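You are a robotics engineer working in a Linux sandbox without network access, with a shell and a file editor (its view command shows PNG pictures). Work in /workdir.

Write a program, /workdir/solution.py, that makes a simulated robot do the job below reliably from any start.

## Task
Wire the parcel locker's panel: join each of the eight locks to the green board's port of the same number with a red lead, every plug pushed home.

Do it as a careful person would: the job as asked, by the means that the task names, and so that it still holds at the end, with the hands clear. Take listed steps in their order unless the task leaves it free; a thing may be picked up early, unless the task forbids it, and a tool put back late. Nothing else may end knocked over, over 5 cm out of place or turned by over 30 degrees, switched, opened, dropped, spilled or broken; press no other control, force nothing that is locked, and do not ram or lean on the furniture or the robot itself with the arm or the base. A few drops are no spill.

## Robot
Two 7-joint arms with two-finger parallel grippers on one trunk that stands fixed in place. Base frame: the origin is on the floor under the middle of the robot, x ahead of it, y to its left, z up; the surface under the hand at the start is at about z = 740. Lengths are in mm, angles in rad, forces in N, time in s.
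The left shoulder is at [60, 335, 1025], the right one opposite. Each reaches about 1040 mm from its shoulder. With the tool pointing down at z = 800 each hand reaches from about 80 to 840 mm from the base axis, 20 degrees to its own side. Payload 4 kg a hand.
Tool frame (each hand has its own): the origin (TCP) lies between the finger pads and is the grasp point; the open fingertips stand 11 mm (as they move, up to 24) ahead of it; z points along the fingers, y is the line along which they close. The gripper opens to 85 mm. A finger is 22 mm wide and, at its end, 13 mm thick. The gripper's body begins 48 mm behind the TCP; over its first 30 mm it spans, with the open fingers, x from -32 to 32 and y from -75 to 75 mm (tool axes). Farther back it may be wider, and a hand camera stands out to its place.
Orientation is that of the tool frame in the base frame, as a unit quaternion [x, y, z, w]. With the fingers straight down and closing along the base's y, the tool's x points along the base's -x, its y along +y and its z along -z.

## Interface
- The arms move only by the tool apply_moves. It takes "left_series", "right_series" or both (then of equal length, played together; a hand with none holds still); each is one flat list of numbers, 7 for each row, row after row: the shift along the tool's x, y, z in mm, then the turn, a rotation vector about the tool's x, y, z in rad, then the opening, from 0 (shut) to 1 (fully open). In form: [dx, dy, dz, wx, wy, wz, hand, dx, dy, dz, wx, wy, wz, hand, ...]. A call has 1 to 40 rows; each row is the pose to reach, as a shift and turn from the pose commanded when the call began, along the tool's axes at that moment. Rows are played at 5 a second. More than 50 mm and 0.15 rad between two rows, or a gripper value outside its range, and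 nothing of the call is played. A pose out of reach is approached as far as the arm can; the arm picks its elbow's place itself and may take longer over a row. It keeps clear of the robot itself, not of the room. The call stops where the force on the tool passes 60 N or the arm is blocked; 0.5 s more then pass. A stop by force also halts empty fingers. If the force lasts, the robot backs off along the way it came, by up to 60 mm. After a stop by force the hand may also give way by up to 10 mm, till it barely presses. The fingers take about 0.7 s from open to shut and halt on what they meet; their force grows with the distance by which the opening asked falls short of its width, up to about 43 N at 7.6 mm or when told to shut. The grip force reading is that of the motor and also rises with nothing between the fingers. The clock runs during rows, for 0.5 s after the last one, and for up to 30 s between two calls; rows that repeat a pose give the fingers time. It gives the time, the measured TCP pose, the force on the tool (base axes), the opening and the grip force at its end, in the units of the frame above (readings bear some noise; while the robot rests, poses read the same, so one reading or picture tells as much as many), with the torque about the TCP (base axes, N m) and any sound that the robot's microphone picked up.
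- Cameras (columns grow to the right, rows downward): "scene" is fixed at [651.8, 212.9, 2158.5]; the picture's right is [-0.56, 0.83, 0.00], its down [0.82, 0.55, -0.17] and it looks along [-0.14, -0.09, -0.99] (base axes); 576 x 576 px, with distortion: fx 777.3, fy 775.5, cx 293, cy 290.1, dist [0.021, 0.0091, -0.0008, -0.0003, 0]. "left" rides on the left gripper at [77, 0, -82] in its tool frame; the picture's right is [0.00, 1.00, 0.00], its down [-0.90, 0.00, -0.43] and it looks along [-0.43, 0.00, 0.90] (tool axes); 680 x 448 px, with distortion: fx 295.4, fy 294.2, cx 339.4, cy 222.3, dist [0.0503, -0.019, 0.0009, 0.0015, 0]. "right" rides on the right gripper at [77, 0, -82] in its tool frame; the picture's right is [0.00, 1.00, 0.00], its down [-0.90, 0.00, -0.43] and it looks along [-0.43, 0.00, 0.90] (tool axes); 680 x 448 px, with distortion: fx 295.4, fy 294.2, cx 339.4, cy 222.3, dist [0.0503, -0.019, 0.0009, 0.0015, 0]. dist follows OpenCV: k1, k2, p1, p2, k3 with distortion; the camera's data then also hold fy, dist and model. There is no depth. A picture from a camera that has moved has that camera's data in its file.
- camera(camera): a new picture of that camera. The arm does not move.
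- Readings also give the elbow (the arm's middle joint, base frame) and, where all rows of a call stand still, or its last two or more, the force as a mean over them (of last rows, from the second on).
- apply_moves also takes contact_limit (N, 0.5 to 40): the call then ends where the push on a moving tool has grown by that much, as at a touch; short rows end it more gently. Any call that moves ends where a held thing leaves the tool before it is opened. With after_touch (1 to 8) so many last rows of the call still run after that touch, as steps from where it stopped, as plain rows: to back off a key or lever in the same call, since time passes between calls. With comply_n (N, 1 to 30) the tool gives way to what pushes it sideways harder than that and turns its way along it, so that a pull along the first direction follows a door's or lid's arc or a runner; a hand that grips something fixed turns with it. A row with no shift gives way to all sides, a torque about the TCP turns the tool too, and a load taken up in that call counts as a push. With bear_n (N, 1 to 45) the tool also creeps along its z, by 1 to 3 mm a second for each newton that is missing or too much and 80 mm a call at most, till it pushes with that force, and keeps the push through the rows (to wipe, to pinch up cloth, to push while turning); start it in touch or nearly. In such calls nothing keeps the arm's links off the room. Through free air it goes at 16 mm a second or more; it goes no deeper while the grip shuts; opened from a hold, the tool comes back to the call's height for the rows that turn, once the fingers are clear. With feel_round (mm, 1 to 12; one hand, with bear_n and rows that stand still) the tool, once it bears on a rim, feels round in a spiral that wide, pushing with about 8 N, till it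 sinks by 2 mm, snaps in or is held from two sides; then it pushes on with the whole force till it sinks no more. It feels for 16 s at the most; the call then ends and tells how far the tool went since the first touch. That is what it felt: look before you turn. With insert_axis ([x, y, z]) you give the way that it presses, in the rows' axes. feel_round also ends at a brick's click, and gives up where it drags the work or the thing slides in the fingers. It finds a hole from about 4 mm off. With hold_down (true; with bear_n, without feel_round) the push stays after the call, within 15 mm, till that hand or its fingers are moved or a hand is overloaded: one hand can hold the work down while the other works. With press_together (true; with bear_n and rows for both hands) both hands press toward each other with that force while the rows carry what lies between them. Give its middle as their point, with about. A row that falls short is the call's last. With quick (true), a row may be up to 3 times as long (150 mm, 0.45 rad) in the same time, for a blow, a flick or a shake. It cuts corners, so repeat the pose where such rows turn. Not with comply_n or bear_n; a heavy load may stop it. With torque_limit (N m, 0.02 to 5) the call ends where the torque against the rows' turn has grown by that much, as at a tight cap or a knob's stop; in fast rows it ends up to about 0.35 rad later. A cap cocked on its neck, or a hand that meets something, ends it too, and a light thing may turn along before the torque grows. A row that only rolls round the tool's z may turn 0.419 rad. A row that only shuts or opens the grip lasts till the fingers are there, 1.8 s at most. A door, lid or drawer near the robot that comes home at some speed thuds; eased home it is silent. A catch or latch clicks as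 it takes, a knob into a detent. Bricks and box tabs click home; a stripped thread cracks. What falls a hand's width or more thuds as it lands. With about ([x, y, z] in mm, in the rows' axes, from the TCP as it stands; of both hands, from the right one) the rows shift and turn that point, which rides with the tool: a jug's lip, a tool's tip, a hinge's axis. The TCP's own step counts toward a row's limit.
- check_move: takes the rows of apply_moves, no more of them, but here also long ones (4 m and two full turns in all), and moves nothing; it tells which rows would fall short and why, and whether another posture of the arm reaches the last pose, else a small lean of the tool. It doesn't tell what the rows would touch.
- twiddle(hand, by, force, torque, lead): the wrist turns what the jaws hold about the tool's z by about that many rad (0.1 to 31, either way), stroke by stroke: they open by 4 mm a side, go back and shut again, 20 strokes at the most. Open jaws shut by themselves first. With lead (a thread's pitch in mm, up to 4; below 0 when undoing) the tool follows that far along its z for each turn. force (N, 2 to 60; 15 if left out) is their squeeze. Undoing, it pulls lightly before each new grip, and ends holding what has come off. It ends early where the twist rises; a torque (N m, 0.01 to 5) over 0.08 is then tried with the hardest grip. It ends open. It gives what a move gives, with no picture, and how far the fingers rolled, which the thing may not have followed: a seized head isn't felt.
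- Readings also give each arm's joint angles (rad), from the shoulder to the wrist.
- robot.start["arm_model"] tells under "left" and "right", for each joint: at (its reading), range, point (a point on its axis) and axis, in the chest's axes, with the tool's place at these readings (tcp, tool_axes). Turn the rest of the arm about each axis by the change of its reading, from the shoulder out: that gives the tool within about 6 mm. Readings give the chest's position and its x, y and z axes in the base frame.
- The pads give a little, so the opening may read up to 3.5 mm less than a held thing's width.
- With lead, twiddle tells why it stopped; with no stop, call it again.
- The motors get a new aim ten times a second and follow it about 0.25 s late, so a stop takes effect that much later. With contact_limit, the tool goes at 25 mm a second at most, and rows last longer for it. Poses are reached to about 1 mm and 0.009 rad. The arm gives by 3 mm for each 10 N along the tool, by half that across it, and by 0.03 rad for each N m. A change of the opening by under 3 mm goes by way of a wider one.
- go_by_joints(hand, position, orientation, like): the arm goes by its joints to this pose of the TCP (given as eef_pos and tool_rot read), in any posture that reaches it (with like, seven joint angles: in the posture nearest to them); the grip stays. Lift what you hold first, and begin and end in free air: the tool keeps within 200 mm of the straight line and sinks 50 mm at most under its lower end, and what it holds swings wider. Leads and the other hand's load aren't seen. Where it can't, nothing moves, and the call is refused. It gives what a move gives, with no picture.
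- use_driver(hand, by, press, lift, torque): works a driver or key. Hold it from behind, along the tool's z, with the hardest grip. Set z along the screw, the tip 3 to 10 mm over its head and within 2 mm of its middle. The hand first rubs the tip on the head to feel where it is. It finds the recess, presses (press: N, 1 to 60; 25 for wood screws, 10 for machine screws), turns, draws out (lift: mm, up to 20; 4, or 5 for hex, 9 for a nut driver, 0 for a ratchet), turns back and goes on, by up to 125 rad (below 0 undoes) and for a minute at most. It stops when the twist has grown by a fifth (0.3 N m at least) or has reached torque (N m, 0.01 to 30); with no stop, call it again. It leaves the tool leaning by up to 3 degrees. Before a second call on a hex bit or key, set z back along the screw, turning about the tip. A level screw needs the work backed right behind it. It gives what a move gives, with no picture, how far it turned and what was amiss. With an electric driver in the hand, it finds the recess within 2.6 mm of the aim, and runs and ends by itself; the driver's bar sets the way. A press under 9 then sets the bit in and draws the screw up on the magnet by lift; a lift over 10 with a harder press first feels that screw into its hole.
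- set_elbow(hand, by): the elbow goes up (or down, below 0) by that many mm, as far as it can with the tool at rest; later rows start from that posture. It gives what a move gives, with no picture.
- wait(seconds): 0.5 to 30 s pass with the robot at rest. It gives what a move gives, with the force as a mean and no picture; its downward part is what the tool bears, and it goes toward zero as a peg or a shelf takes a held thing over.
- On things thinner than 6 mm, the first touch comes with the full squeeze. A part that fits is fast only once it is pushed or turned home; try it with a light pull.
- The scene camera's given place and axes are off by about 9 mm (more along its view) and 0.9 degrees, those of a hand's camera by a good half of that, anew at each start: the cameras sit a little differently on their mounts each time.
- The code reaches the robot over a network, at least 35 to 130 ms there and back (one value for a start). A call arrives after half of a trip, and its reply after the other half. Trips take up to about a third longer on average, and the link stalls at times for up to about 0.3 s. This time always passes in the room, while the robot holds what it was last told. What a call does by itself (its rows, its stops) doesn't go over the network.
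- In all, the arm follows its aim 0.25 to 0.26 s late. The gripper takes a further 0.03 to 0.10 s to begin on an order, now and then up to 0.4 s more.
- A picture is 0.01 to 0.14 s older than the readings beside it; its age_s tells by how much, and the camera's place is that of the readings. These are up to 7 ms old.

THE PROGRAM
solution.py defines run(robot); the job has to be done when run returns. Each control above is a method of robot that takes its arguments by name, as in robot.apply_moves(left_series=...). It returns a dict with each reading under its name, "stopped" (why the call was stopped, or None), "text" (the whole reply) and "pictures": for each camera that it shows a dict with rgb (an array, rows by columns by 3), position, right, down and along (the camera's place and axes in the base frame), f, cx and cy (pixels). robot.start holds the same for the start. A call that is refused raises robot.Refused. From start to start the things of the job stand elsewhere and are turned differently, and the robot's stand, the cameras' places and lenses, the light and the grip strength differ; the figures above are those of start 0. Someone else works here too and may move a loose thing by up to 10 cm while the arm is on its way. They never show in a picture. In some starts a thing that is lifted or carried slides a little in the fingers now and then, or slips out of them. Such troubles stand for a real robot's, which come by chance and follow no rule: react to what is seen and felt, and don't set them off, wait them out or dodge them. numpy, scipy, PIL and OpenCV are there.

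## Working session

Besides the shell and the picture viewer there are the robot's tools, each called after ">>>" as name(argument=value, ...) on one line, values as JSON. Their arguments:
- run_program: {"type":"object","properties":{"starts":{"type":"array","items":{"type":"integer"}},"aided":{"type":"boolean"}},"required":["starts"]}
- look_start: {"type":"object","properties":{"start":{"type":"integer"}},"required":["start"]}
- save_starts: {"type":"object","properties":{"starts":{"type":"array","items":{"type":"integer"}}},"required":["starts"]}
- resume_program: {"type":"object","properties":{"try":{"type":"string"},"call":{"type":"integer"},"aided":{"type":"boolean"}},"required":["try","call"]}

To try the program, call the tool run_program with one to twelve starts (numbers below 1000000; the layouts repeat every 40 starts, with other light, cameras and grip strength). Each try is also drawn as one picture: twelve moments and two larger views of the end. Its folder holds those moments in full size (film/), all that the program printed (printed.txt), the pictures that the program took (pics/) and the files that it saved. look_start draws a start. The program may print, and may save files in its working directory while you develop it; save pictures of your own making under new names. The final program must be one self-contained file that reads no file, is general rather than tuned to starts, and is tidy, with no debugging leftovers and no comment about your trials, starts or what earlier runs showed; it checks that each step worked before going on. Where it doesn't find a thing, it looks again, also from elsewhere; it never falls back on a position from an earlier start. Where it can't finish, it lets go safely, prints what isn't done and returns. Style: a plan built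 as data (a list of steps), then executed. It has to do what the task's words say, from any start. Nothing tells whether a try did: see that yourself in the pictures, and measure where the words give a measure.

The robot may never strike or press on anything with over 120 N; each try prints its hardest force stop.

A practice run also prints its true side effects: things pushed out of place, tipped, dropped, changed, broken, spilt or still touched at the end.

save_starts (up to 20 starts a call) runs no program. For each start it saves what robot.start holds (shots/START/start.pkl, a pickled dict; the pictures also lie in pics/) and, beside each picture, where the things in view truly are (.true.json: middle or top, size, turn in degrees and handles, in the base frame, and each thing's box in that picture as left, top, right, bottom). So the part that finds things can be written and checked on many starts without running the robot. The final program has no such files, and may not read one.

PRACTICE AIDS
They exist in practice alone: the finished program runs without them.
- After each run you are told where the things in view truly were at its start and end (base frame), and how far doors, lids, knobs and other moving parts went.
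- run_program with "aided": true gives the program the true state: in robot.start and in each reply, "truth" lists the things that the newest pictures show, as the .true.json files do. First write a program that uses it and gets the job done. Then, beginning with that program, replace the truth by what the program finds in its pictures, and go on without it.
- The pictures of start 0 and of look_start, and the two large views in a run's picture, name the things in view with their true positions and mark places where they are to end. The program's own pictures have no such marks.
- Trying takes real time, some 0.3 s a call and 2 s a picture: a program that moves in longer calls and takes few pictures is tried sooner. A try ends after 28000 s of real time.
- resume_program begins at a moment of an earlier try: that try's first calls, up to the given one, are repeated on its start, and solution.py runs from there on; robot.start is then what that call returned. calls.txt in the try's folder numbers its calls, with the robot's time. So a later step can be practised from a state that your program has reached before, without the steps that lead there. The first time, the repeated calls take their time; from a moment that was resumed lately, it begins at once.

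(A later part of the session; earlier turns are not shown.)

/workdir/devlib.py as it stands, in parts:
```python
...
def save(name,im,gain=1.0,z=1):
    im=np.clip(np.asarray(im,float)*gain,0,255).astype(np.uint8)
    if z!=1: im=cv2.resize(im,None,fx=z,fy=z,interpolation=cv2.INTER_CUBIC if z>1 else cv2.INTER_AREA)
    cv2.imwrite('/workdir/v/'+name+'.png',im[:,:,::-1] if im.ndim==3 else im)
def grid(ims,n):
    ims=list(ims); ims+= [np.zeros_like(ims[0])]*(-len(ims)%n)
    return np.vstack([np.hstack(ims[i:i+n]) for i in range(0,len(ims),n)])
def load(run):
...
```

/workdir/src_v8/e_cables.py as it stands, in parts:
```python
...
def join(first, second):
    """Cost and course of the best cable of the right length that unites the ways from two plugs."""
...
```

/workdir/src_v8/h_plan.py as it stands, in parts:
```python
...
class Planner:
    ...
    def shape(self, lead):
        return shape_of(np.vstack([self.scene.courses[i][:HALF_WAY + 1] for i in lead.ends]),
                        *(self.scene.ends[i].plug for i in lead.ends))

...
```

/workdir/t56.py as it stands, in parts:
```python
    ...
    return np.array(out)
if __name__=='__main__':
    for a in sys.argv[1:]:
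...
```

>>> run_program(starts=[30,31,32,33,34,35,36,37,38,39])

```text
start 30: the program ran to its end; ended at 804 s after 557 calls; force stops 0; side effects: none; picture: runs/026_start30/film.png
truly, at the start (base frame, mm): lock lead middle [336.0, 418.0, 743.0]; barrel plug middle [452.0, 434.0, 746.0], turned -94.0 degrees; barrel plug middle [449.0, 387.0, 746.0], turned -94.0 degrees; lock lead middle [474.0, 314.0, 743.0]; barrel plug middle [568.0, 384.0, 746.0], turned -65.0 degrees; barrel plug middle [588.0, 342.0, 746.0], turned -65.0 degrees; lock lead middle [440.0, 224.0, 743.0]; barrel plug middle [540.0, 284.0, 746.0], turned -73.0 degrees; barrel plug middle [559.0, 240.0, 746.0], turned -71.0 degrees; lock lead middle [420.0, 177.0, 744.0]; barrel plug middle [532.0, 145.0, 746.0], turned -112.0 degrees; barrel plug middle [516.0, 108.0, 746.0], turned -116.0 degrees; lock lead middle [450.0, 11.0, 744.0]; barrel plug middle [561.0, 60.0, 746.0], turned -75.0 degrees; barrel plug middle [563.0, 13.0, 746.0], turned -78.0 degrees; lock lead middle [355.0, -48.0, 743.0]
truly, at the end (base frame, mm): lock lead middle [520.0, 319.0, 760.0]; barrel plug middle [617.0, 441.0, 776.0], turned -90.0 degrees; barrel plug middle [617.0, 199.0, 776.0], turned -90.0 degrees; lock lead middle [515.0, 272.0, 759.0]; barrel plug middle [617.0, 379.0, 776.0], turned -90.0 degrees; barrel plug middle [617.0, 165.0, 776.0], turned -90.0 degrees; lock lead middle [511.0, 223.0, 759.0]; barrel plug middle [617.0, 317.0, 776.0], turned -90.0 degrees; barrel plug middle [617.0, 131.0, 776.0], turned -90.0 degrees; lock lead middle [508.0, 175.0, 758.0]; barrel plug middle [617.0, 255.0, 776.0], turned -90.0 degrees; barrel plug middle [617.0,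 97.0, 776.0], turned -90.0 degrees; lock lead middle [532.0, 6.0, 764.0]; barrel plug middle [617.0, 63.0, 776.0], turned -90.0 degrees; barrel plug middle [616.0, -94.0, 776.0], turned -93.0 degrees; lock lead middle [511.0, -63.0, 759.0]
All eight locks are wired.

start 31: the program ran to its end; ended at 773 s after 560 calls; force stops 0; side effects: none; picture: runs/026_start31/film.png
truly, at the start (base frame, mm): lock lead middle [419.0, 333.0, 744.0]; barrel plug middle [537.0, 312.0, 746.0], turned -112.0 degrees; barrel plug middle [512.0, 261.0, 747.0], turned -113.0 degrees; lock lead middle [501.0, 266.0, 743.0]; barrel plug middle [617.0, 259.0, 746.0], turned -107.0 degrees; barrel plug middle [607.0, 213.0, 746.0], turned -105.0 degrees; lock lead middle [501.0, 109.0, 743.0]; barrel plug middle [612.0, 145.0, 746.0], turned -83.0 degrees; barrel plug middle [618.0, 98.0, 746.0], turned -83.0 degrees; lock lead middle [458.0, 41.0, 743.0]; barrel plug middle [574.0, 64.0, 746.0], turned -89.0 degrees; barrel plug middle [573.0, 18.0, 746.0], turned -91.0 degrees; lock lead middle [491.0, -41.0, 743.0]; barrel plug middle [607.0, -24.0, 746.0], turned -93.0 degrees; barrel plug middle [604.0, -71.0, 746.0], turned -93.0 degrees; lock lead middle [513.0, -214.0, 744.0]
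truly, at the end (base frame, mm): lock lead middle [565.0, 173.0, 761.0]; barrel plug middle [667.0, 279.0, 776.0], turned -90.0 degrees; barrel plug middle [667.0, 65.0, 776.0], turned -90.0 degrees; lock lead middle [570.0, 221.0, 758.0]; barrel plug middle [667.0, 341.0, 776.0], turned -90.0 degrees; barrel plug middle [667.0, 99.0, 776.0], turned -90.0 degrees; lock lead middle [561.0, 124.0, 758.0]; barrel plug middle [667.0, 217.0, 776.0], turned -90.0 degrees; barrel plug middle [667.0, 31.0, 776.0], turned -90.0 degrees; lock lead middle [558.0, 74.0, 759.0]; barrel plug middle [667.0, 155.0, 776.0], turned -90.0 degrees; barrel plug middle [667.0, -3.0, 776.0], turned -90.0 degrees; lock lead middle [558.0, -120.0, 758.0]; barrel plug middle [667.0, -37.0, 776.0], turned -90.0 degrees; barrel plug middle [667.0, -195.0, 776.0], turned -90.0 degrees; lock lead middle [565.0, -183.0, 759.0]
Letting go to look again: the fingers did not get just what they went for.
All eight locks are wired.

start 32: the program ran to its end; ended at 881 s after 612 calls; force stops 0; side effects: none; picture: runs/026_start32/film.png
truly, at the start (base frame, mm): lock lead middle [401.0, 382.0, 745.0]; barrel plug middle [482.0, 467.0, 747.0], turned -53.0 degrees; barrel plug middle [512.0, 425.0, 746.0], turned -61.0 degrees; lock lead middle [454.0, 385.0, 744.0]; barrel plug middle [566.0, 359.0, 746.0], turned -119.0 degrees; barrel plug middle [548.0, 309.0, 746.0], turned -117.0 degrees; lock lead middle [424.0, 267.0, 744.0]; barrel plug middle [539.0, 267.0, 747.0], turned 97.0 degrees; barrel plug middle [526.0, 222.0, 746.0], turned 60.0 degrees; lock lead middle [428.0, 188.0, 743.0]; barrel plug middle [539.0, 151.0, 746.0], turned -116.0 degrees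; barrel plug middle [517.0, 109.0, 746.0], turned -120.0 degrees; lock lead middle [456.0, -8.0, 746.0]; barrel plug middle [571.0, 33.0, 746.0], turned 116.0 degrees; barrel plug middle [555.0, -5.0, 747.0], turned 75.0 degrees; lock lead middle [358.0, 0.0, 743.0]
truly, at the end (base frame, mm): lock lead middle [519.0, 317.0, 762.0]; barrel plug middle [617.0, 441.0, 776.0], turned -90.0 degrees; barrel plug middle [617.0, 199.0, 776.0], turned -90.0 degrees; lock lead middle [515.0, 274.0, 758.0]; barrel plug middle [616.0, 379.0, 776.0], turned -90.0 degrees; barrel plug middle [617.0, 165.0, 776.0], turned -91.0 degrees; lock lead middle [510.0, 222.0, 763.0]; barrel plug middle [617.0, 131.0, 775.0], turned 90.0 degrees; barrel plug middle [616.0, 317.0, 776.0], turned 90.0 degrees; lock lead middle [508.0, 179.0, 759.0]; barrel plug middle [617.0, 255.0, 776.0], turned -90.0 degrees; barrel plug middle [617.0, 97.0, 776.0], turned -90.0 degrees; lock lead middle [513.0, -53.0, 761.0]; barrel plug middle [617.0, -156.0, 776.0], turned 89.0 degrees; barrel plug middle [617.0, 29.0, 776.0], turned 90.0 degrees; lock lead middle [511.0, -28.0, 758.0]
All eight locks are wired.

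start 33: the program ran to its end; ended at 876 s after 582 calls; force stops 0; side effects: none; picture: runs/026_start33/film.png
truly, at the start (base frame, mm): lock lead middle [327.0, 330.0, 743.0]; barrel plug middle [436.0, 284.0, 746.0], turned -125.0 degrees; barrel plug middle [409.0, 245.0, 746.0], turned -125.0 degrees; lock lead middle [394.0, 206.0, 743.0]; barrel plug middle [509.0, 232.0, 746.0], turned -89.0 degrees; barrel plug middle [510.0, 185.0, 746.0], turned -89.0 degrees; lock lead middle [428.0, 161.0, 746.0]; barrel plug middle [538.0, 164.0, 747.0], turned 103.0 degrees; barrel plug middle [534.0, 120.0, 746.0], turned 62.0 degrees; lock lead middle [423.0, 72.0, 743.0]; barrel plug middle [531.0, 30.0, 746.0], turned -120.0 degrees; barrel plug middle [511.0, -6.0, 746.0], turned -122.0 degrees; lock lead middle [341.0, -79.0, 743.0]; barrel plug middle [455.0, -108.0, 746.0], turned -116.0 degrees; barrel plug middle [435.0, -150.0, 746.0], turned -116.0 degrees; lock lead middle [412.0, -215.0, 743.0]
truly, at the end (base frame, mm): lock lead middle [470.0, 170.0, 759.0]; barrel plug middle [567.0, 291.0, 775.0], turned -90.0 degrees; barrel plug middle [567.0, 49.0, 776.0], turned -90.0 degrees; lock lead middle [462.0, 83.0, 759.0]; barrel plug middle [567.0, 167.0, 775.0], turned -90.0 degrees; barrel plug middle [567.0, -19.0, 776.0], turned -90.0 degrees; lock lead middle [469.0, 104.0, 760.0]; barrel plug middle [567.0, 15.0, 776.0], turned 90.0 degrees; barrel plug middle [567.0, 229.0, 775.0], turned 90.0 degrees; lock lead middle [458.0, 26.0, 757.0]; barrel plug middle [567.0, 105.0, 775.0], turned -90.0 degrees; barrel plug middle [567.0, -53.0, 776.0], turned -90.0 degrees; lock lead middle [458.0, -170.0, 758.0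]; barrel plug middle [567.0, -87.0, 776.0], turned -90.0 degrees; barrel plug middle [567.0, -245.0, 775.0], turned -89.0 degrees; lock lead middle [462.0, -221.0, 758.0]
All eight locks are wired.

start 34: the program ran to its end; ended at 875 s after 611 calls; force stops 0; side effects: none; picture: runs/026_start34/film.png
truly, at the start (base frame, mm): lock lead middle [520.0, 377.0, 743.0]; barrel plug middle [637.0, 358.0, 746.0], turned -115.0 degrees; barrel plug middle [618.0, 315.0, 746.0], turned -115.0 degrees; lock lead middle [406.0, 158.0, 743.0]; barrel plug middle [506.0, 220.0, 746.0], turned -70.0 degrees; barrel plug middle [522.0, 176.0, 746.0], turned -70.0 degrees; lock lead middle [524.0, 193.0, 746.0]; barrel plug middle [632.0, 150.0, 746.0], turned -124.0 degrees; barrel plug middle [606.0, 111.0, 746.0], turned -124.0 degrees; lock lead middle [444.0, 55.0, 743.0]; barrel plug middle [561.0, 39.0, 746.0], turned -109.0 degrees; barrel plug middle [545.0, -5.0, 747.0], turned -111.0 degrees; lock lead middle [517.0, -15.0, 743.0]; barrel plug middle [632.0, 11.0, 746.0], turned -89.0 degrees; barrel plug middle [632.0, -37.0, 746.0], turned -89.0 degrees; lock lead middle [509.0, -178.0, 743.0]
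truly, at the end (base frame, mm): lock lead middle [570.0, 219.0, 761.0]; barrel plug middle [667.0, 341.0, 776.0], turned -90.0 degrees; barrel plug middle [667.0, 99.0, 776.0], turned -91.0 degrees; lock lead middle [565.0, 173.0, 758.0]; barrel plug middle [667.0, 279.0, 776.0], turned -90.0 degrees; barrel plug middle [667.0, 65.0, 776.0], turned -90.0 degrees; lock lead middle [560.0, 128.0, 760.0]; barrel plug middle [667.0, 217.0, 776.0], turned -90.0 degrees; barrel plug middle [667.0, 31.0, 776.0], turned -90.0 degrees; lock lead middle [558.0, 79.0, 761.0]; barrel plug middle [667.0, 155.0, 776.0], turned -90.0 degrees; barrel plug middle [666.0, -3.0, 777.0], turned -91.0 degrees; lock lead middle [558.0, -116.0, 759.0]; barrel plug middle [667.0, -37.0, 776.0], turned -90.0 degrees; barrel plug middle [667.0, -195.0, 776.0], turned -91.0 degrees; lock lead middle [565.0, -184.0, 760.0]
All eight locks are wired.

start 35: the program ran to its end; ended at 884 s after 607 calls; force stops 0; side effects: none; picture: runs/026_start35/film.png
truly, at the start (base frame, mm): lock lead middle [461.0, 266.0, 743.0]; barrel plug middle [565.0, 321.0, 746.0], turned -73.0 degrees; barrel plug middle [579.0, 276.0, 746.0], turned -73.0 degrees; lock lead middle [471.0, 120.0, 744.0]; barrel plug middle [561.0, 194.0, 746.0], turned -62.0 degrees; barrel plug middle [585.0, 153.0, 746.0], turned -62.0 degrees; lock lead middle [450.0, 99.0, 744.0]; barrel plug middle [565.0, 112.0, 747.0], turned -94.0 degrees; barrel plug middle [565.0, 64.0, 746.0], turned -94.0 degrees; lock lead middle [455.0, 13.0, 743.0]; barrel plug middle [573.0, 0.0, 746.0], turned -109.0 degrees; barrel plug middle [558.0, -44.0, 746.0], turned -109.0 degrees; lock lead middle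 [442.0, -87.0, 743.0]; barrel plug middle [560.0, -86.0, 746.0], turned -101.0 degrees; barrel plug middle [551.0, -132.0, 746.0], turned -101.0 degrees; lock lead middle [488.0, -222.0, 743.0]
truly, at the end (base frame, mm): lock lead middle [572.0, 157.0, 760.0]; barrel plug middle [666.0, 290.0, 776.0], turned -87.0 degrees; barrel plug middle [667.0, 49.0, 776.0], turned -90.0 degrees; lock lead middle [566.0, 110.0, 762.0]; barrel plug middle [667.0, 229.0, 776.0], turned -90.0 degrees; barrel plug middle [667.0, 15.0, 776.0], turned -90.0 degrees; lock lead middle [578.0, 79.0, 763.0]; barrel plug middle [667.0, -18.0, 776.0], turned 89.0 degrees; barrel plug middle [666.0, 167.0, 775.0], turned 92.0 degrees; lock lead middle [559.0, 36.0, 758.0]; barrel plug middle [667.0, 105.0, 776.0], turned -90.0 degrees; barrel plug middle [667.0, -53.0, 776.0], turned -90.0 degrees; lock lead middle [558.0, -168.0, 759.0]; barrel plug middle [667.0, -87.0, 776.0], turned -90.0 degrees; barrel plug middle [667.0, -245.0, 776.0], turned -90.0 degrees; lock lead middle [561.0, -212.0, 758.0]
All eight locks are wired.

start 36: the program ran to its end; ended at 933 s after 658 calls; force stops 0; side effects: none; picture: runs/026_start36/film.png
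truly, at the start (base frame, mm): lock lead middle [511.0, 247.0, 744.0]; barrel plug middle [602.0, 321.0, 746.0], turned -59.0 degrees; barrel plug middle [625.0, 281.0, 746.0], turned -63.0 degrees; lock lead middle [518.0, 188.0, 744.0]; barrel plug middle [636.0, 180.0, 746.0], turned -102.0 degrees; barrel plug middle [623.0, 137.0, 746.0], turned -105.0 degrees; lock lead middle [536.0, 37.0, 743.0]; barrel plug middle [642.0, 88.0, 746.0], turned -76.0 degrees; barrel plug middle [654.0, 43.0, 746.0], turned -76.0 degrees; lock lead middle [572.0, 1.0, 745.0]; barrel plug middle [689.0, -12.0, 746.0], turned -111.0 degrees; barrel plug middle [672.0, -56.0, 746.0], turned -111.0 degrees; lock lead middle [485.0, -49.0, 743.0]; barrel plug middle [600.0, -24.0, 746.0], turned -90.0 degrees; barrel plug middle [600.0, -71.0, 746.0], turned -90.0 degrees; lock lead middle [475.0, -225.0, 743.0]
truly, at the end (base frame, mm): lock lead middle [619.0, 165.0, 761.0]; barrel plug middle [716.0, 290.0, 776.0], turned -88.0 degrees; barrel plug middle [717.0, 49.0, 776.0], turned -90.0 degrees; lock lead middle [615.0, 124.0, 759.0]; barrel plug middle [717.0, 229.0, 775.0], turned -89.0 degrees; barrel plug middle [717.0, 15.0, 776.0], turned -91.0 degrees; lock lead middle [610.0, 34.0, 758.0]; barrel plug middle [717.0, 105.0, 776.0], turned -90.0 degrees; barrel plug middle [717.0, -53.0, 776.0], turned -90.0 degrees; lock lead middle [611.0, 65.0, 761.0]; barrel plug middle [716.0, 168.0, 776.0], turned -92.0 degrees; barrel plug middle [717.0, -19.0, 776.0], turned -90.0 degrees; lock lead middle [608.0, -167.0, 760.0]; barrel plug middle [717.0, -87.0, 776.0], turned -90.0 degrees; barrel plug middle [717.0, -245.0, 776.0], turned -90.0 degrees; lock lead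 middle [611.0, -212.0, 758.0]
Letting go to look again: the fingers did not get just what they went for.
All eight locks are wired.

start 37: the program ran to its end; ended at 1006 s after 654 calls; force stops 0; side effects: none; picture: runs/026_start37/film.png
truly, at the start (base frame, mm): lock lead middle [380.0, 353.0, 743.0]; barrel plug middle [494.0, 324.0, 746.0], turned -116.0 degrees; barrel plug middle [474.0, 282.0, 746.0], turned -116.0 degrees; lock lead middle [426.0, 250.0, 743.0]; barrel plug middle [544.0, 243.0, 746.0], turned -106.0 degrees; barrel plug middle [531.0, 197.0, 746.0], turned -106.0 degrees; lock lead middle [435.0, 174.0, 743.0]; barrel plug middle [547.0, 137.0, 746.0], turned -120.0 degrees; barrel plug middle [523.0, 96.0, 746.0], turned -120.0 degrees; lock lead middle [444.0, -6.0, 743.0]; barrel plug middle [550.0, 45.0, 746.0], turned -76.0 degrees; barrel plug middle [561.0, -1.0, 746.0], turned -76.0 degrees; lock lead middle [465.0, -73.0, 743.0]; barrel plug middle [580.0, -48.0, 746.0], turned -90.0 degrees; barrel plug middle [580.0, -95.0, 746.0], turned -90.0 degrees; lock lead middle [440.0, -210.0, 743.0]
truly, at the end (base frame, mm): lock lead middle [519.0, 221.0, 761.0]; barrel plug middle [617.0, 341.0, 776.0], turned -90.0 degrees; barrel plug middle [616.0, 99.0, 775.0], turned -91.0 degrees; lock lead middle [512.0, 127.0, 760.0]; barrel plug middle [617.0, 217.0, 776.0], turned -90.0 degrees; barrel plug middle [617.0, 31.0, 776.0], turned -90.0 degrees; lock lead middle [515.0, 172.0, 758.0]; barrel plug middle [617.0, 279.0, 776.0], turned -89.0 degrees; barrel plug middle [617.0, 65.0, 776.0], turned -90.0 degrees; lock lead middle [508.0, 75.0, 758.0]; barrel plug middle [617.0, 155.0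, 776.0], turned -90.0 degrees; barrel plug middle [617.0, -3.0, 776.0], turned -90.0 degrees; lock lead middle [508.0, -115.0, 758.0]; barrel plug middle [617.0, -37.0, 776.0], turned -90.0 degrees; barrel plug middle [617.0, -195.0, 776.0], turned -90.0 degrees; lock lead middle [511.0, -165.0, 757.0]
All eight locks are wired.

start 38: the program ran to its end; ended at 1347 s after 945 calls; force stops 0; side effects: none; picture: runs/026_start38/film.png
truly, at the start (base frame, mm): lock lead middle [394.0, 389.0, 743.0]; barrel plug middle [511.0, 396.0, 746.0], turned -99.0 degrees; barrel plug middle [504.0, 349.0, 746.0], turned -98.0 degrees; lock lead middle [521.0, 279.0, 743.0]; barrel plug middle [632.0, 317.0, 746.0], turned -83.0 degrees; barrel plug middle [638.0, 270.0, 746.0], turned -83.0 degrees; lock lead middle [432.0, 155.0, 743.0]; barrel plug middle [544.0, 193.0, 746.0], turned -83.0 degrees; barrel plug middle [549.0, 146.0, 746.0], turned -83.0 degrees; lock lead middle [422.0, 87.0, 744.0]; barrel plug middle [539.0, 106.0, 746.0], turned -90.0 degrees; barrel plug middle [536.0, 63.0, 746.0], turned -95.0 degrees; lock lead middle [508.0, 60.0, 743.0]; barrel plug middle [627.0, 61.0, 746.0], turned -102.0 degrees; barrel plug middle [614.0, 15.0, 746.0], turned -98.0 degrees; lock lead middle [460.0, -141.0, 743.0]
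truly, at the end (base frame, mm): lock lead middle [570.0, 269.0, 760.0]; barrel plug middle [667.0, 391.0, 775.0], turned -90.0 degrees; barrel plug middle [667.0, 149.0, 775.0], turned -90.0 degrees; lock lead middle [565.0, 224.0, 757.0]; barrel plug middle [667.0, 329.0, 776.0], turned -90.0 degrees; barrel plug middle [667.0, 115.0, 776.0], turned -90.0 degrees; lock lead middle [561.0, 173.0, 757.0]; barrel plug middle [666.0, 267.0, 775.0], turned -90.0 degrees; barrel plug middle [667.0, 81.0, 775.0], turned -90.0 degrees; lock lead middle [558.0, 129.0, 758.0]; barrel plug middle [667.0, 205.0, 775.0], turned -90.0 degrees; barrel plug middle [667.0, 47.0, 776.0], turned -90.0 degrees; lock lead middle [558.0, -66.0, 757.0]; barrel plug middle [667.0, 13.0, 776.0], turned -89.0 degrees; barrel plug middle [667.0, -145.0, 776.0], turned -90.0 degrees; lock lead middle [566.0, -132.0, 756.0]
Letting go to look again: the fingers did not get just what they went for.
Letting go to look again: the fingers did not get just what they went for.
Letting go to look again: the fingers did not get just what they went for.
Letting go to look again: the fingers did not get just what they went for.
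Letting go to look again: the fingers did not get just what they went for.
Letting go to look again: the fingers did not get just what they went for.
Letting go to look again: the fingers did not get just what they went for.
Letting go to look again: the fingers did not get just what they went for.
Letting go to look again: the fingers did not get just what they went for.
Letting go to look again: the fingers did not get just what they went for.
Letting go to look again: the fingers did not get just what they went for.
Letting go to look again: the fingers did not get just what they went for.
Letting go to look again: the fingers did not get just what they went for.
Letting go to look again: another cable lies over the plug.
All eight locks are wired.

start 39: the program ran to its end; ended at 907 s after 608 calls; force stops 0; side effects: none; picture: runs/026_start39/film.png
truly, at the start (base frame, mm): lock lead middle [425.0, 195.0, 743.0]; barrel plug middle [526.0, 254.0, 746.0], turned -71.0 degrees; barrel plug middle [541.0, 210.0, 746.0], turned -71.0 degrees; lock lead middle [382.0, 100.0, 743.0]; barrel plug middle [493.0, 140.0, 746.0], turned -82.0 degrees; barrel plug middle [499.0, 93.0, 746.0], turned -82.0 degrees; lock lead middle [450.0, 25.0, 743.0]; barrel plug middle [563.0, 57.0, 746.0], turned -86.0 degrees; barrel plug middle [566.0, 10.0, 746.0], turned -86.0 degrees; lock lead middle [409.0, -11.0, 746.0]; barrel plug middle [515.0, -30.0, 747.0], turned 92.0 degrees; barrel plug middle [496.0, -86.0, 746.0], turned 41.0 degrees; lock lead middle [397.0, -166.0, 743.0]; barrel plug middle [507.0, -144.0, 746.0], turned -91.0 degrees; barrel plug middle [517.0, -184.0, 746.0], turned -94.0 degrees; lock lead middle [482.0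, -213.0, 744.0]
truly, at the end (base frame, mm): lock lead middle [520.0, 119.0, 762.0]; barrel plug middle [617.0, 241.0, 776.0], turned -90.0 degrees; barrel plug middle [617.0, -1.0, 776.0], turned -90.0 degrees; lock lead middle [515.0, 73.0, 758.0]; barrel plug middle [617.0, 179.0, 776.0], turned -90.0 degrees; barrel plug middle [617.0, -35.0, 776.0], turned -90.0 degrees; lock lead middle [508.0, -26.0, 757.0]; barrel plug middle [617.0, 55.0, 776.0], turned -90.0 degrees; barrel plug middle [617.0, -103.0, 776.0], turned -90.0 degrees; lock lead middle [511.0, 24.0, 762.0]; barrel plug middle [617.0, -69.0, 776.0], turned 90.0 degrees; barrel plug middle [617.0, 117.0, 776.0], turned 91.0 degrees; lock lead middle [508.0, -221.0, 759.0]; barrel plug middle [617.0, -137.0, 776.0], turned -90.0 degrees; barrel plug middle [617.0, -295.0, 776.0], turned -90.0 degrees; lock lead middle [512.0, -260.0, 756.0]
All eight locks are wired.
```

```bash
cd /workdir; ls runs/026_start38 runs/026_start38/film; ls runs/026_start38/pics | tail -20; ls runs/026_start38/pics | wc -l; head -c 1500 runs/026_start38/calls.txt; cat t49.py; cat devlib.py; f=$(ls runs/026_start38/pics/*.json | tail -1); cat $f
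```

```text
runs/026_start38:
calls.txt
film
film.png
pics
printed.txt
solution.py

runs/026_start38/film:
00_0s.png
01_56s.png
02_99s.png
03_150s.png
04_219s.png
05_308s.png
06_477s.png
07_670s.png
08_871s.png
09_1023s.png
10_1196s.png
11_1347s.png
970_left.json
970_left.png
971_right.json
971_right.png
974_left.json
974_left.png
975_right.json
975_right.png
988_left.json
988_left.png
989_right.json
989_right.png
992_left.json
992_left.png
993_right.json
993_right.png
996_left.json
996_left.png
997_right.json
997_right.png
634
1 20.1 s go_by_joints
2 33.1 s go_by_joints
3 34.5 s apply_moves
4 35.7 s wait
5 35.8 s camera
6 36.0 s camera
7 38.0 s apply_moves
8 39.1 s wait
9 39.2 s camera
10 39.3 s camera
11 42.0 s apply_moves
12 43.1 s wait
13 43.2 s camera
14 43.4 s camera
15 45.0 s apply_moves
16 46.1 s wait
17 46.2 s camera
18 46.3 s camera
19 50.5 s apply_moves
20 51.7 s wait
21 51.8 s camera
22 51.9 s camera
23 53.6 s apply_moves
24 54.8 s wait
25 54.9 s camera
26 55.0 s camera
27 56.4 s apply_moves
28 57.6 s wait
29 57.6 s camera
30 57.7 s camera
31 59.4 s apply_moves
32 60.5 s wait
33 60.6 s camera
34 60.8 s camera
35 68.7 s apply_moves
36 70.1 s wait
37 70.2 s camera
38 71.6 s apply_moves
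39 73.4 s apply_moves
40 75.4 s apply_moves
41 77.0 s apply_moves
42 78.3 s apply_moves
43 78.4 s camera
44 80.4 s apply_moves
45 81.2 s apply_moves
46 84.7 s apply_moves
47 85.4 s apply_moves
48 87.6 s apply_moves
49 91.2 s apply_moves
50 93.7 s apply_moves
51 94.9 s wait
52 95.0 s camera
53 95.1 s camera
54 97.5 s apply_moves
55 98.6 s wait
56 98.7 s camera
57 98.9 s camera
58 101.0 s apply_moves
59 102.2 s wait
60 102.3 s camera
61 102.5 s camera
62 104.8 s apply_moves
63 106.0 s wait
64 106.1 s camera
65 106.2 s camera
66 116.6 s apply_moves
67 117.8 s wait
68 117.9 s camera
69 119.5 s apply_moves
70 121.0 s apply_moves
71 122.8 s apply_moves
72 124.9 s apply_moves
73 126.3 s apply_moves
74 126.4 s camera
75 129.1 s apply_moves
76 129.9 s apply_moves
77 133.5 s apply_moves
78 134.3 s apply_moves
79 136.1from devlib import *
ims=[]
for d in sorted(glob.glob('runs/'+sys.argv[1]),key=lambda d:int(d.split('start')[-1])):
    R=Run(d.split('/')[1]); im,px=top(R.views(len(R.scenes)-1)[:8],18,0.88,(-215,25),(-410,410)); cv2.putText(im,d[9:],(5,im.shape[0]-8),0,0.7,(255,255,0),2); ims.append(im); del R
save('a',grid(ims,2))
import pickle,time,glob,sys,json,os
for f in sorted(glob.glob('/workdir/src/*.py')): exec(compile(open(f).read(),f,'exec'))
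np.set_printoptions(precision=2,suppress=True,linewidth=200)
def save(name,im,gain=1.0,z=1):
    im=np.clip(np.asarray(im,float)*gain,0,255).astype(np.uint8)
    if z!=1: im=cv2.resize(im,None,fx=z,fy=z,interpolation=cv2.INTER_CUBIC if z>1 else cv2.INTER_AREA)
    cv2.imwrite('/workdir/v/'+name+'.png',im[:,:,::-1] if im.ndim==3 else im)
def grid(ims,n):
    ims=list(ims); ims+= [np.zeros_like(ims[0])]*(-len(ims)%n)
    return np.vstack([np.hstack(ims[i:i+n]) for i in range(0,len(ims),n)])
def load(run):
    d=glob.glob(f'/workdir/runs/{run}')[0]
    L=[]
    for name in sorted(glob.glob(d+'/log*.pkl')):
        f=open(name,'rb')
        try:
            while True:
                x=pickle.load(f); L+= x if isinstance(x,list) else [x]
        except EOFError: pass
    return L,d
def mkview(x,F,m):
    h=x['hand']; r=x['reply']
    v=View(x['picture'],m[h],F)
    v.tool=F.local(r[h+'_eef_pos'],Rotation.from_quat(r[h+'_tool_rot']).as_matrix()); v.hand=h
    v.hide_fingers(*v.tool,r[h+'_opening']); return v
def views(run):
    L,d=load(run); pv,m=pickle.load(open(d+'/cal2.pkl','rb')); F=Frame(*pv)
    return [mkview(x,F,m) for x in L],F,L
def top(V,z=4,res=0.8,X_=(-400,10),Y_=(-500,500)):
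    xs=np.arange(X_[1],X_[0],-res); ys=np.arange(Y_[1],Y_[0],-res)
    acc=np.zeros((len(xs),len(ys),3)); best=np.zeros((len(xs),len(ys)))
    for v in V:
        im=v.level(v.rgb,xs,ys,z); w=v.level(v.clear,xs,ys,z)
        d2=(xs[:,None]-v.position[0])**2+(ys[None]-v.position[1])**2+v.position[2]**2
        w=(w>0.99)/d2; m=w>best; acc[m]=im[m]*140/np.median(v.rgb[...,1][v.clear>0]); best=np.maximum(best,w)
    px=lambda p:np.stack([(Y_[1]-np.asarray(p)[...,1])/res,(X_[1]-np.asarray(p)[...,0])/res],-1)
    return np.ascontiguousarray(np.clip(acc,0,255).astype(np.uint8)),px
def ip(p): return tuple(int(round(a)) for a in p)
def truth(start,F):
    out=[]
    for f in glob.glob(f'/workdir/shots/{start}/pics/*.true.json'):
        for t in json.load(open(f))['things']:
            if t['name']=='barrel plug':
                c=F.local(t['centre'],np.eye(3))[0]
                if all(np.linalg.norm(c-o[0])>1 for o in out): out.append((c,t['yaw']+90,t['tilt']))
    return out
COL=[(255,255,0),(0,255,255),(0,0,255),(255,0,255),(255,255,255),(0,255,0),(0,0,0),(255,140,0)]
class Run:
    def __init__(self,run):
        L,self.dir=load(run); self.L=L
        self.pics={x['n']:x for x in L if x['kind']=='pic'}; self.scenes=[x for x in L if x['kind']=='scene']
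    def view(self,n,shades=True):
        x=self.pics[n]; p=dict(x['picture']); p['rgb']=cv2.imdecode(p['rgb'],cv2.IMREAD_COLOR)
        v=mkview(dict(x,picture=p),Frame(*x['frame']),{x['hand']:x['mount']}); v.n=n; v.opening=x['reply'][x['hand']+'_opening']
        return add_shades(v) if shades else v
    def views(self,k): return [self.view(n) for n in self.scenes[k]['pics']]
    def rgb(self,n):
        im=cv2.imdecode(self.pics[n]['picture']['rgb'],cv2.IMREAD_COLOR).astype(float); return np.clip(im*150/np.percentile(im[:250,:,1],60),0,255)
    def draw(self,k,X_=(-300,10),Y_=(-460,460),res=0.8,S=None,z=4):
        s=self.scenes[k]; im,px=top(self.views(k),z,res,X_,Y_)
        ends=s['ends'] if S is None else [(e.plug,e.socket) for e in S.ends]; leads=s['leads'] if S is None else S.leads
        for j,l in enumerate(leads):
            if l[1] is not None: cv2.polylines(im,[(px(l[1])*8).astype(np.int32)],False,COL[j%8],1,cv2.LINE_AA,3)
        for i,(p,so) in enumerate(ends):
            cv2.arrowedLine(im,ip(px(p[0]+TAIL*p[1])),ip(px(p[0]+TIP*p[1])),(255,255,0) if so is None else (255,255,255),1)
            if so is None: cv2.putText(im,str(i),ip(px(p[0])+[8,0]),0,0.4,(255,255,255),1)
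        return im
class FA(Arms):
    def __init__(self,F): self.frame=F
def gdesc(G):
    p=G.spot
    return ' '.join(map(str,['CABLE' if p.radius<3 else '',p.middle.round(),'cost %.1f risk %.1f %s yaw %.0f tilt %.0f sh %.1f side %.0f open %.0f'%(G.cost,G.risk,G.hand[0],np.degrees(G.yaw),np.degrees(G.tilt),G.shift,G.side,G.opening),G.entry[:2]]))
def draw_grasp(im,px,G,col=(0,255,255)):
    a,l=direction(G.yaw),direction(G.yaw+np.pi/2); c=G.spot.middle+G.shift*G.spot.axis+G.side*l
    for s in (-1,1):
        q=np.array([c+a*u+l*s*v for u,v in ((-11,G.opening/2),(11,G.opening/2),(11,G.opening/2+13),(-11,G.opening/2+13))])
        cv2.polylines(im,[px(q).round().astype(np.int32)],True,col,1)
    if G.entry.any():
        q=np.array([c+G.entry+a*u+l*v for u,v in ((-11,-13),(11,-13),(11,13),(-11,13))]); cv2.polylines(im,[px(q).round().astype(np.int32)],True,(0,0,255),1)
{"position": [501.4, -300.1, 968.2], "right": [0.0007, 1.0, 0.0012], "down": [0.8986, -0.0012, 0.4387], "along": [0.4387, 0.0008, -0.8986], "f": 295.4, "cx": 339.4, "cy": 222.3, "fy": 294.2, "dist": [0.0503, -0.019, 0.0009, 0.0015, 0], "model": "radial", "age_s": 0.037}
```

View /workdir/runs/026_start38/film.png

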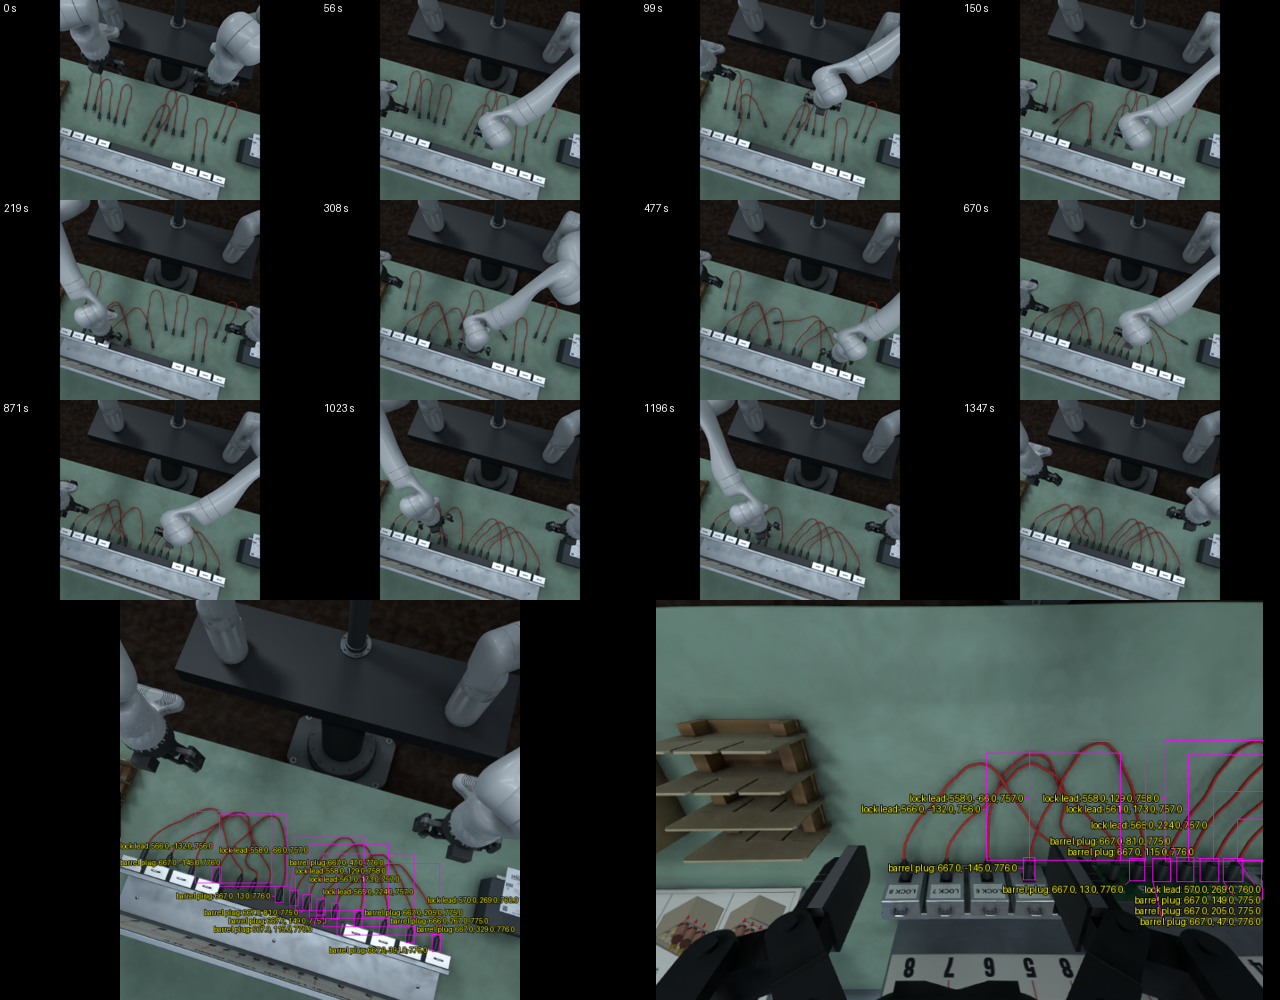

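```bash
cd /workdir; cat > t60.py <<'E'
from devlib import *
def pics(d):
    L=[]
    for f in glob.glob(d+'/pics/*.png'):
        n,h=os.path.basename(f)[:-4].split('_'); L.append((int(n),h,f))
    return sorted(L)
def pic(f):
    p=json.load(open(f[:-4]+'.json')); p['rgb']=cv2.imread(f)[:,:,::-1].copy(); return p
if __name__=='__main__':
    ims=[]
    for d in sorted(glob.glob('runs/'+sys.argv[1]),key=lambda d:int(d.split('start')[-1])):
        L=pics(d)[-8:]
        # survey order: view0 L,R ; view1 L,R ; view2 L,R ; view3 L,R
        R=[x for x in L if x[1]=='right']
        row=[]
        for k,box in ((1,(150,340,150,640)),):
            im=cv2.imread(R[k][2])[:,:,::-1].astype(float); im*=150/np.percentile(im[:200,:,1],60)
            im=cv2.resize(np.clip(im,0,255).astype(np.uint8)[60:350,200:660][::-1,::-1],None,fx=2,fy=2,interpolation=cv2.INTER_CUBIC)
            cv2.putText(im,d[9:],(5,im.shape[0]-8),0,0.9,(255,255,0),2); ims.append(im)
    save('a',grid(ims[:6],2)); save('b',grid(ims[6:],2))
E
python3 t60.py '026_start*'; python3 - <<'E'
import re
L=[l.split() for l in open('/workdir/runs/026_start38/calls.txt')]
s=''.join({'apply_moves':'m','wait':'w','camera':'c','go_by_joints':'J'}[l[3]] for l in L)
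i=0
for m in re.finditer(r'(?:mJ*m?wcc){4}',s):
    print(i+1,L[i][1],s[i:m.start()]); i=m.end()
E
```

```text
1 20.1 JJ
19 50.5 
35 68.7 mwcmmmmmcmmmmm
66 116.6 mwcmmmmmcmmmmm
97 162.6 mwcmmmmmcmmmmm
128 203.5 mwcmmmmmcmmmmm
159 246.3 mwcmmmmmcmmmmm
190 290.8 mwcmmmmmcmmmmm
221 334.6 mwcmmmmmcmmmmm
252 377.9 mwcmmmmmcmmmmm
283 420.2 mwcmmmmmcmmmmm
314 464.7 mwcmmmmmcmmmmm
345 508.3 mwcmmmmmcmmmmm
376 551.0 mwcmmmmmcmmmmm
407 594.7 mwcmmmmmcmmmmm
438 635.4 mwcmmmmmcmmmmm
469 679.9 mwcmmmmmcmmmmm
500 723.0 mmmmmm
523 751.7 mmmmmm
546 779.9 mmmmmm
569 815.5 mmmmmm
592 846.3 mmmmmmmmmm
619 881.7 mmmmmm
642 919.5 mmmmmm
665 955.8 mmmmmm
688 987.7 mmmmmmmm
713 1023.2 mmmmmmmm
738 1056.6 mmmmmm
761 1092.0 mmmmmm
784 1128.6 mmmmmm
807 1160.3 mmmmmmmmm
833 1195.7 mwcmmmmmmmmcmmm
865 1239.7 mmmmmmm
889 1275.0 mwcmmmmmcmmmmm
920 1314.7 mmmmmmmm
```

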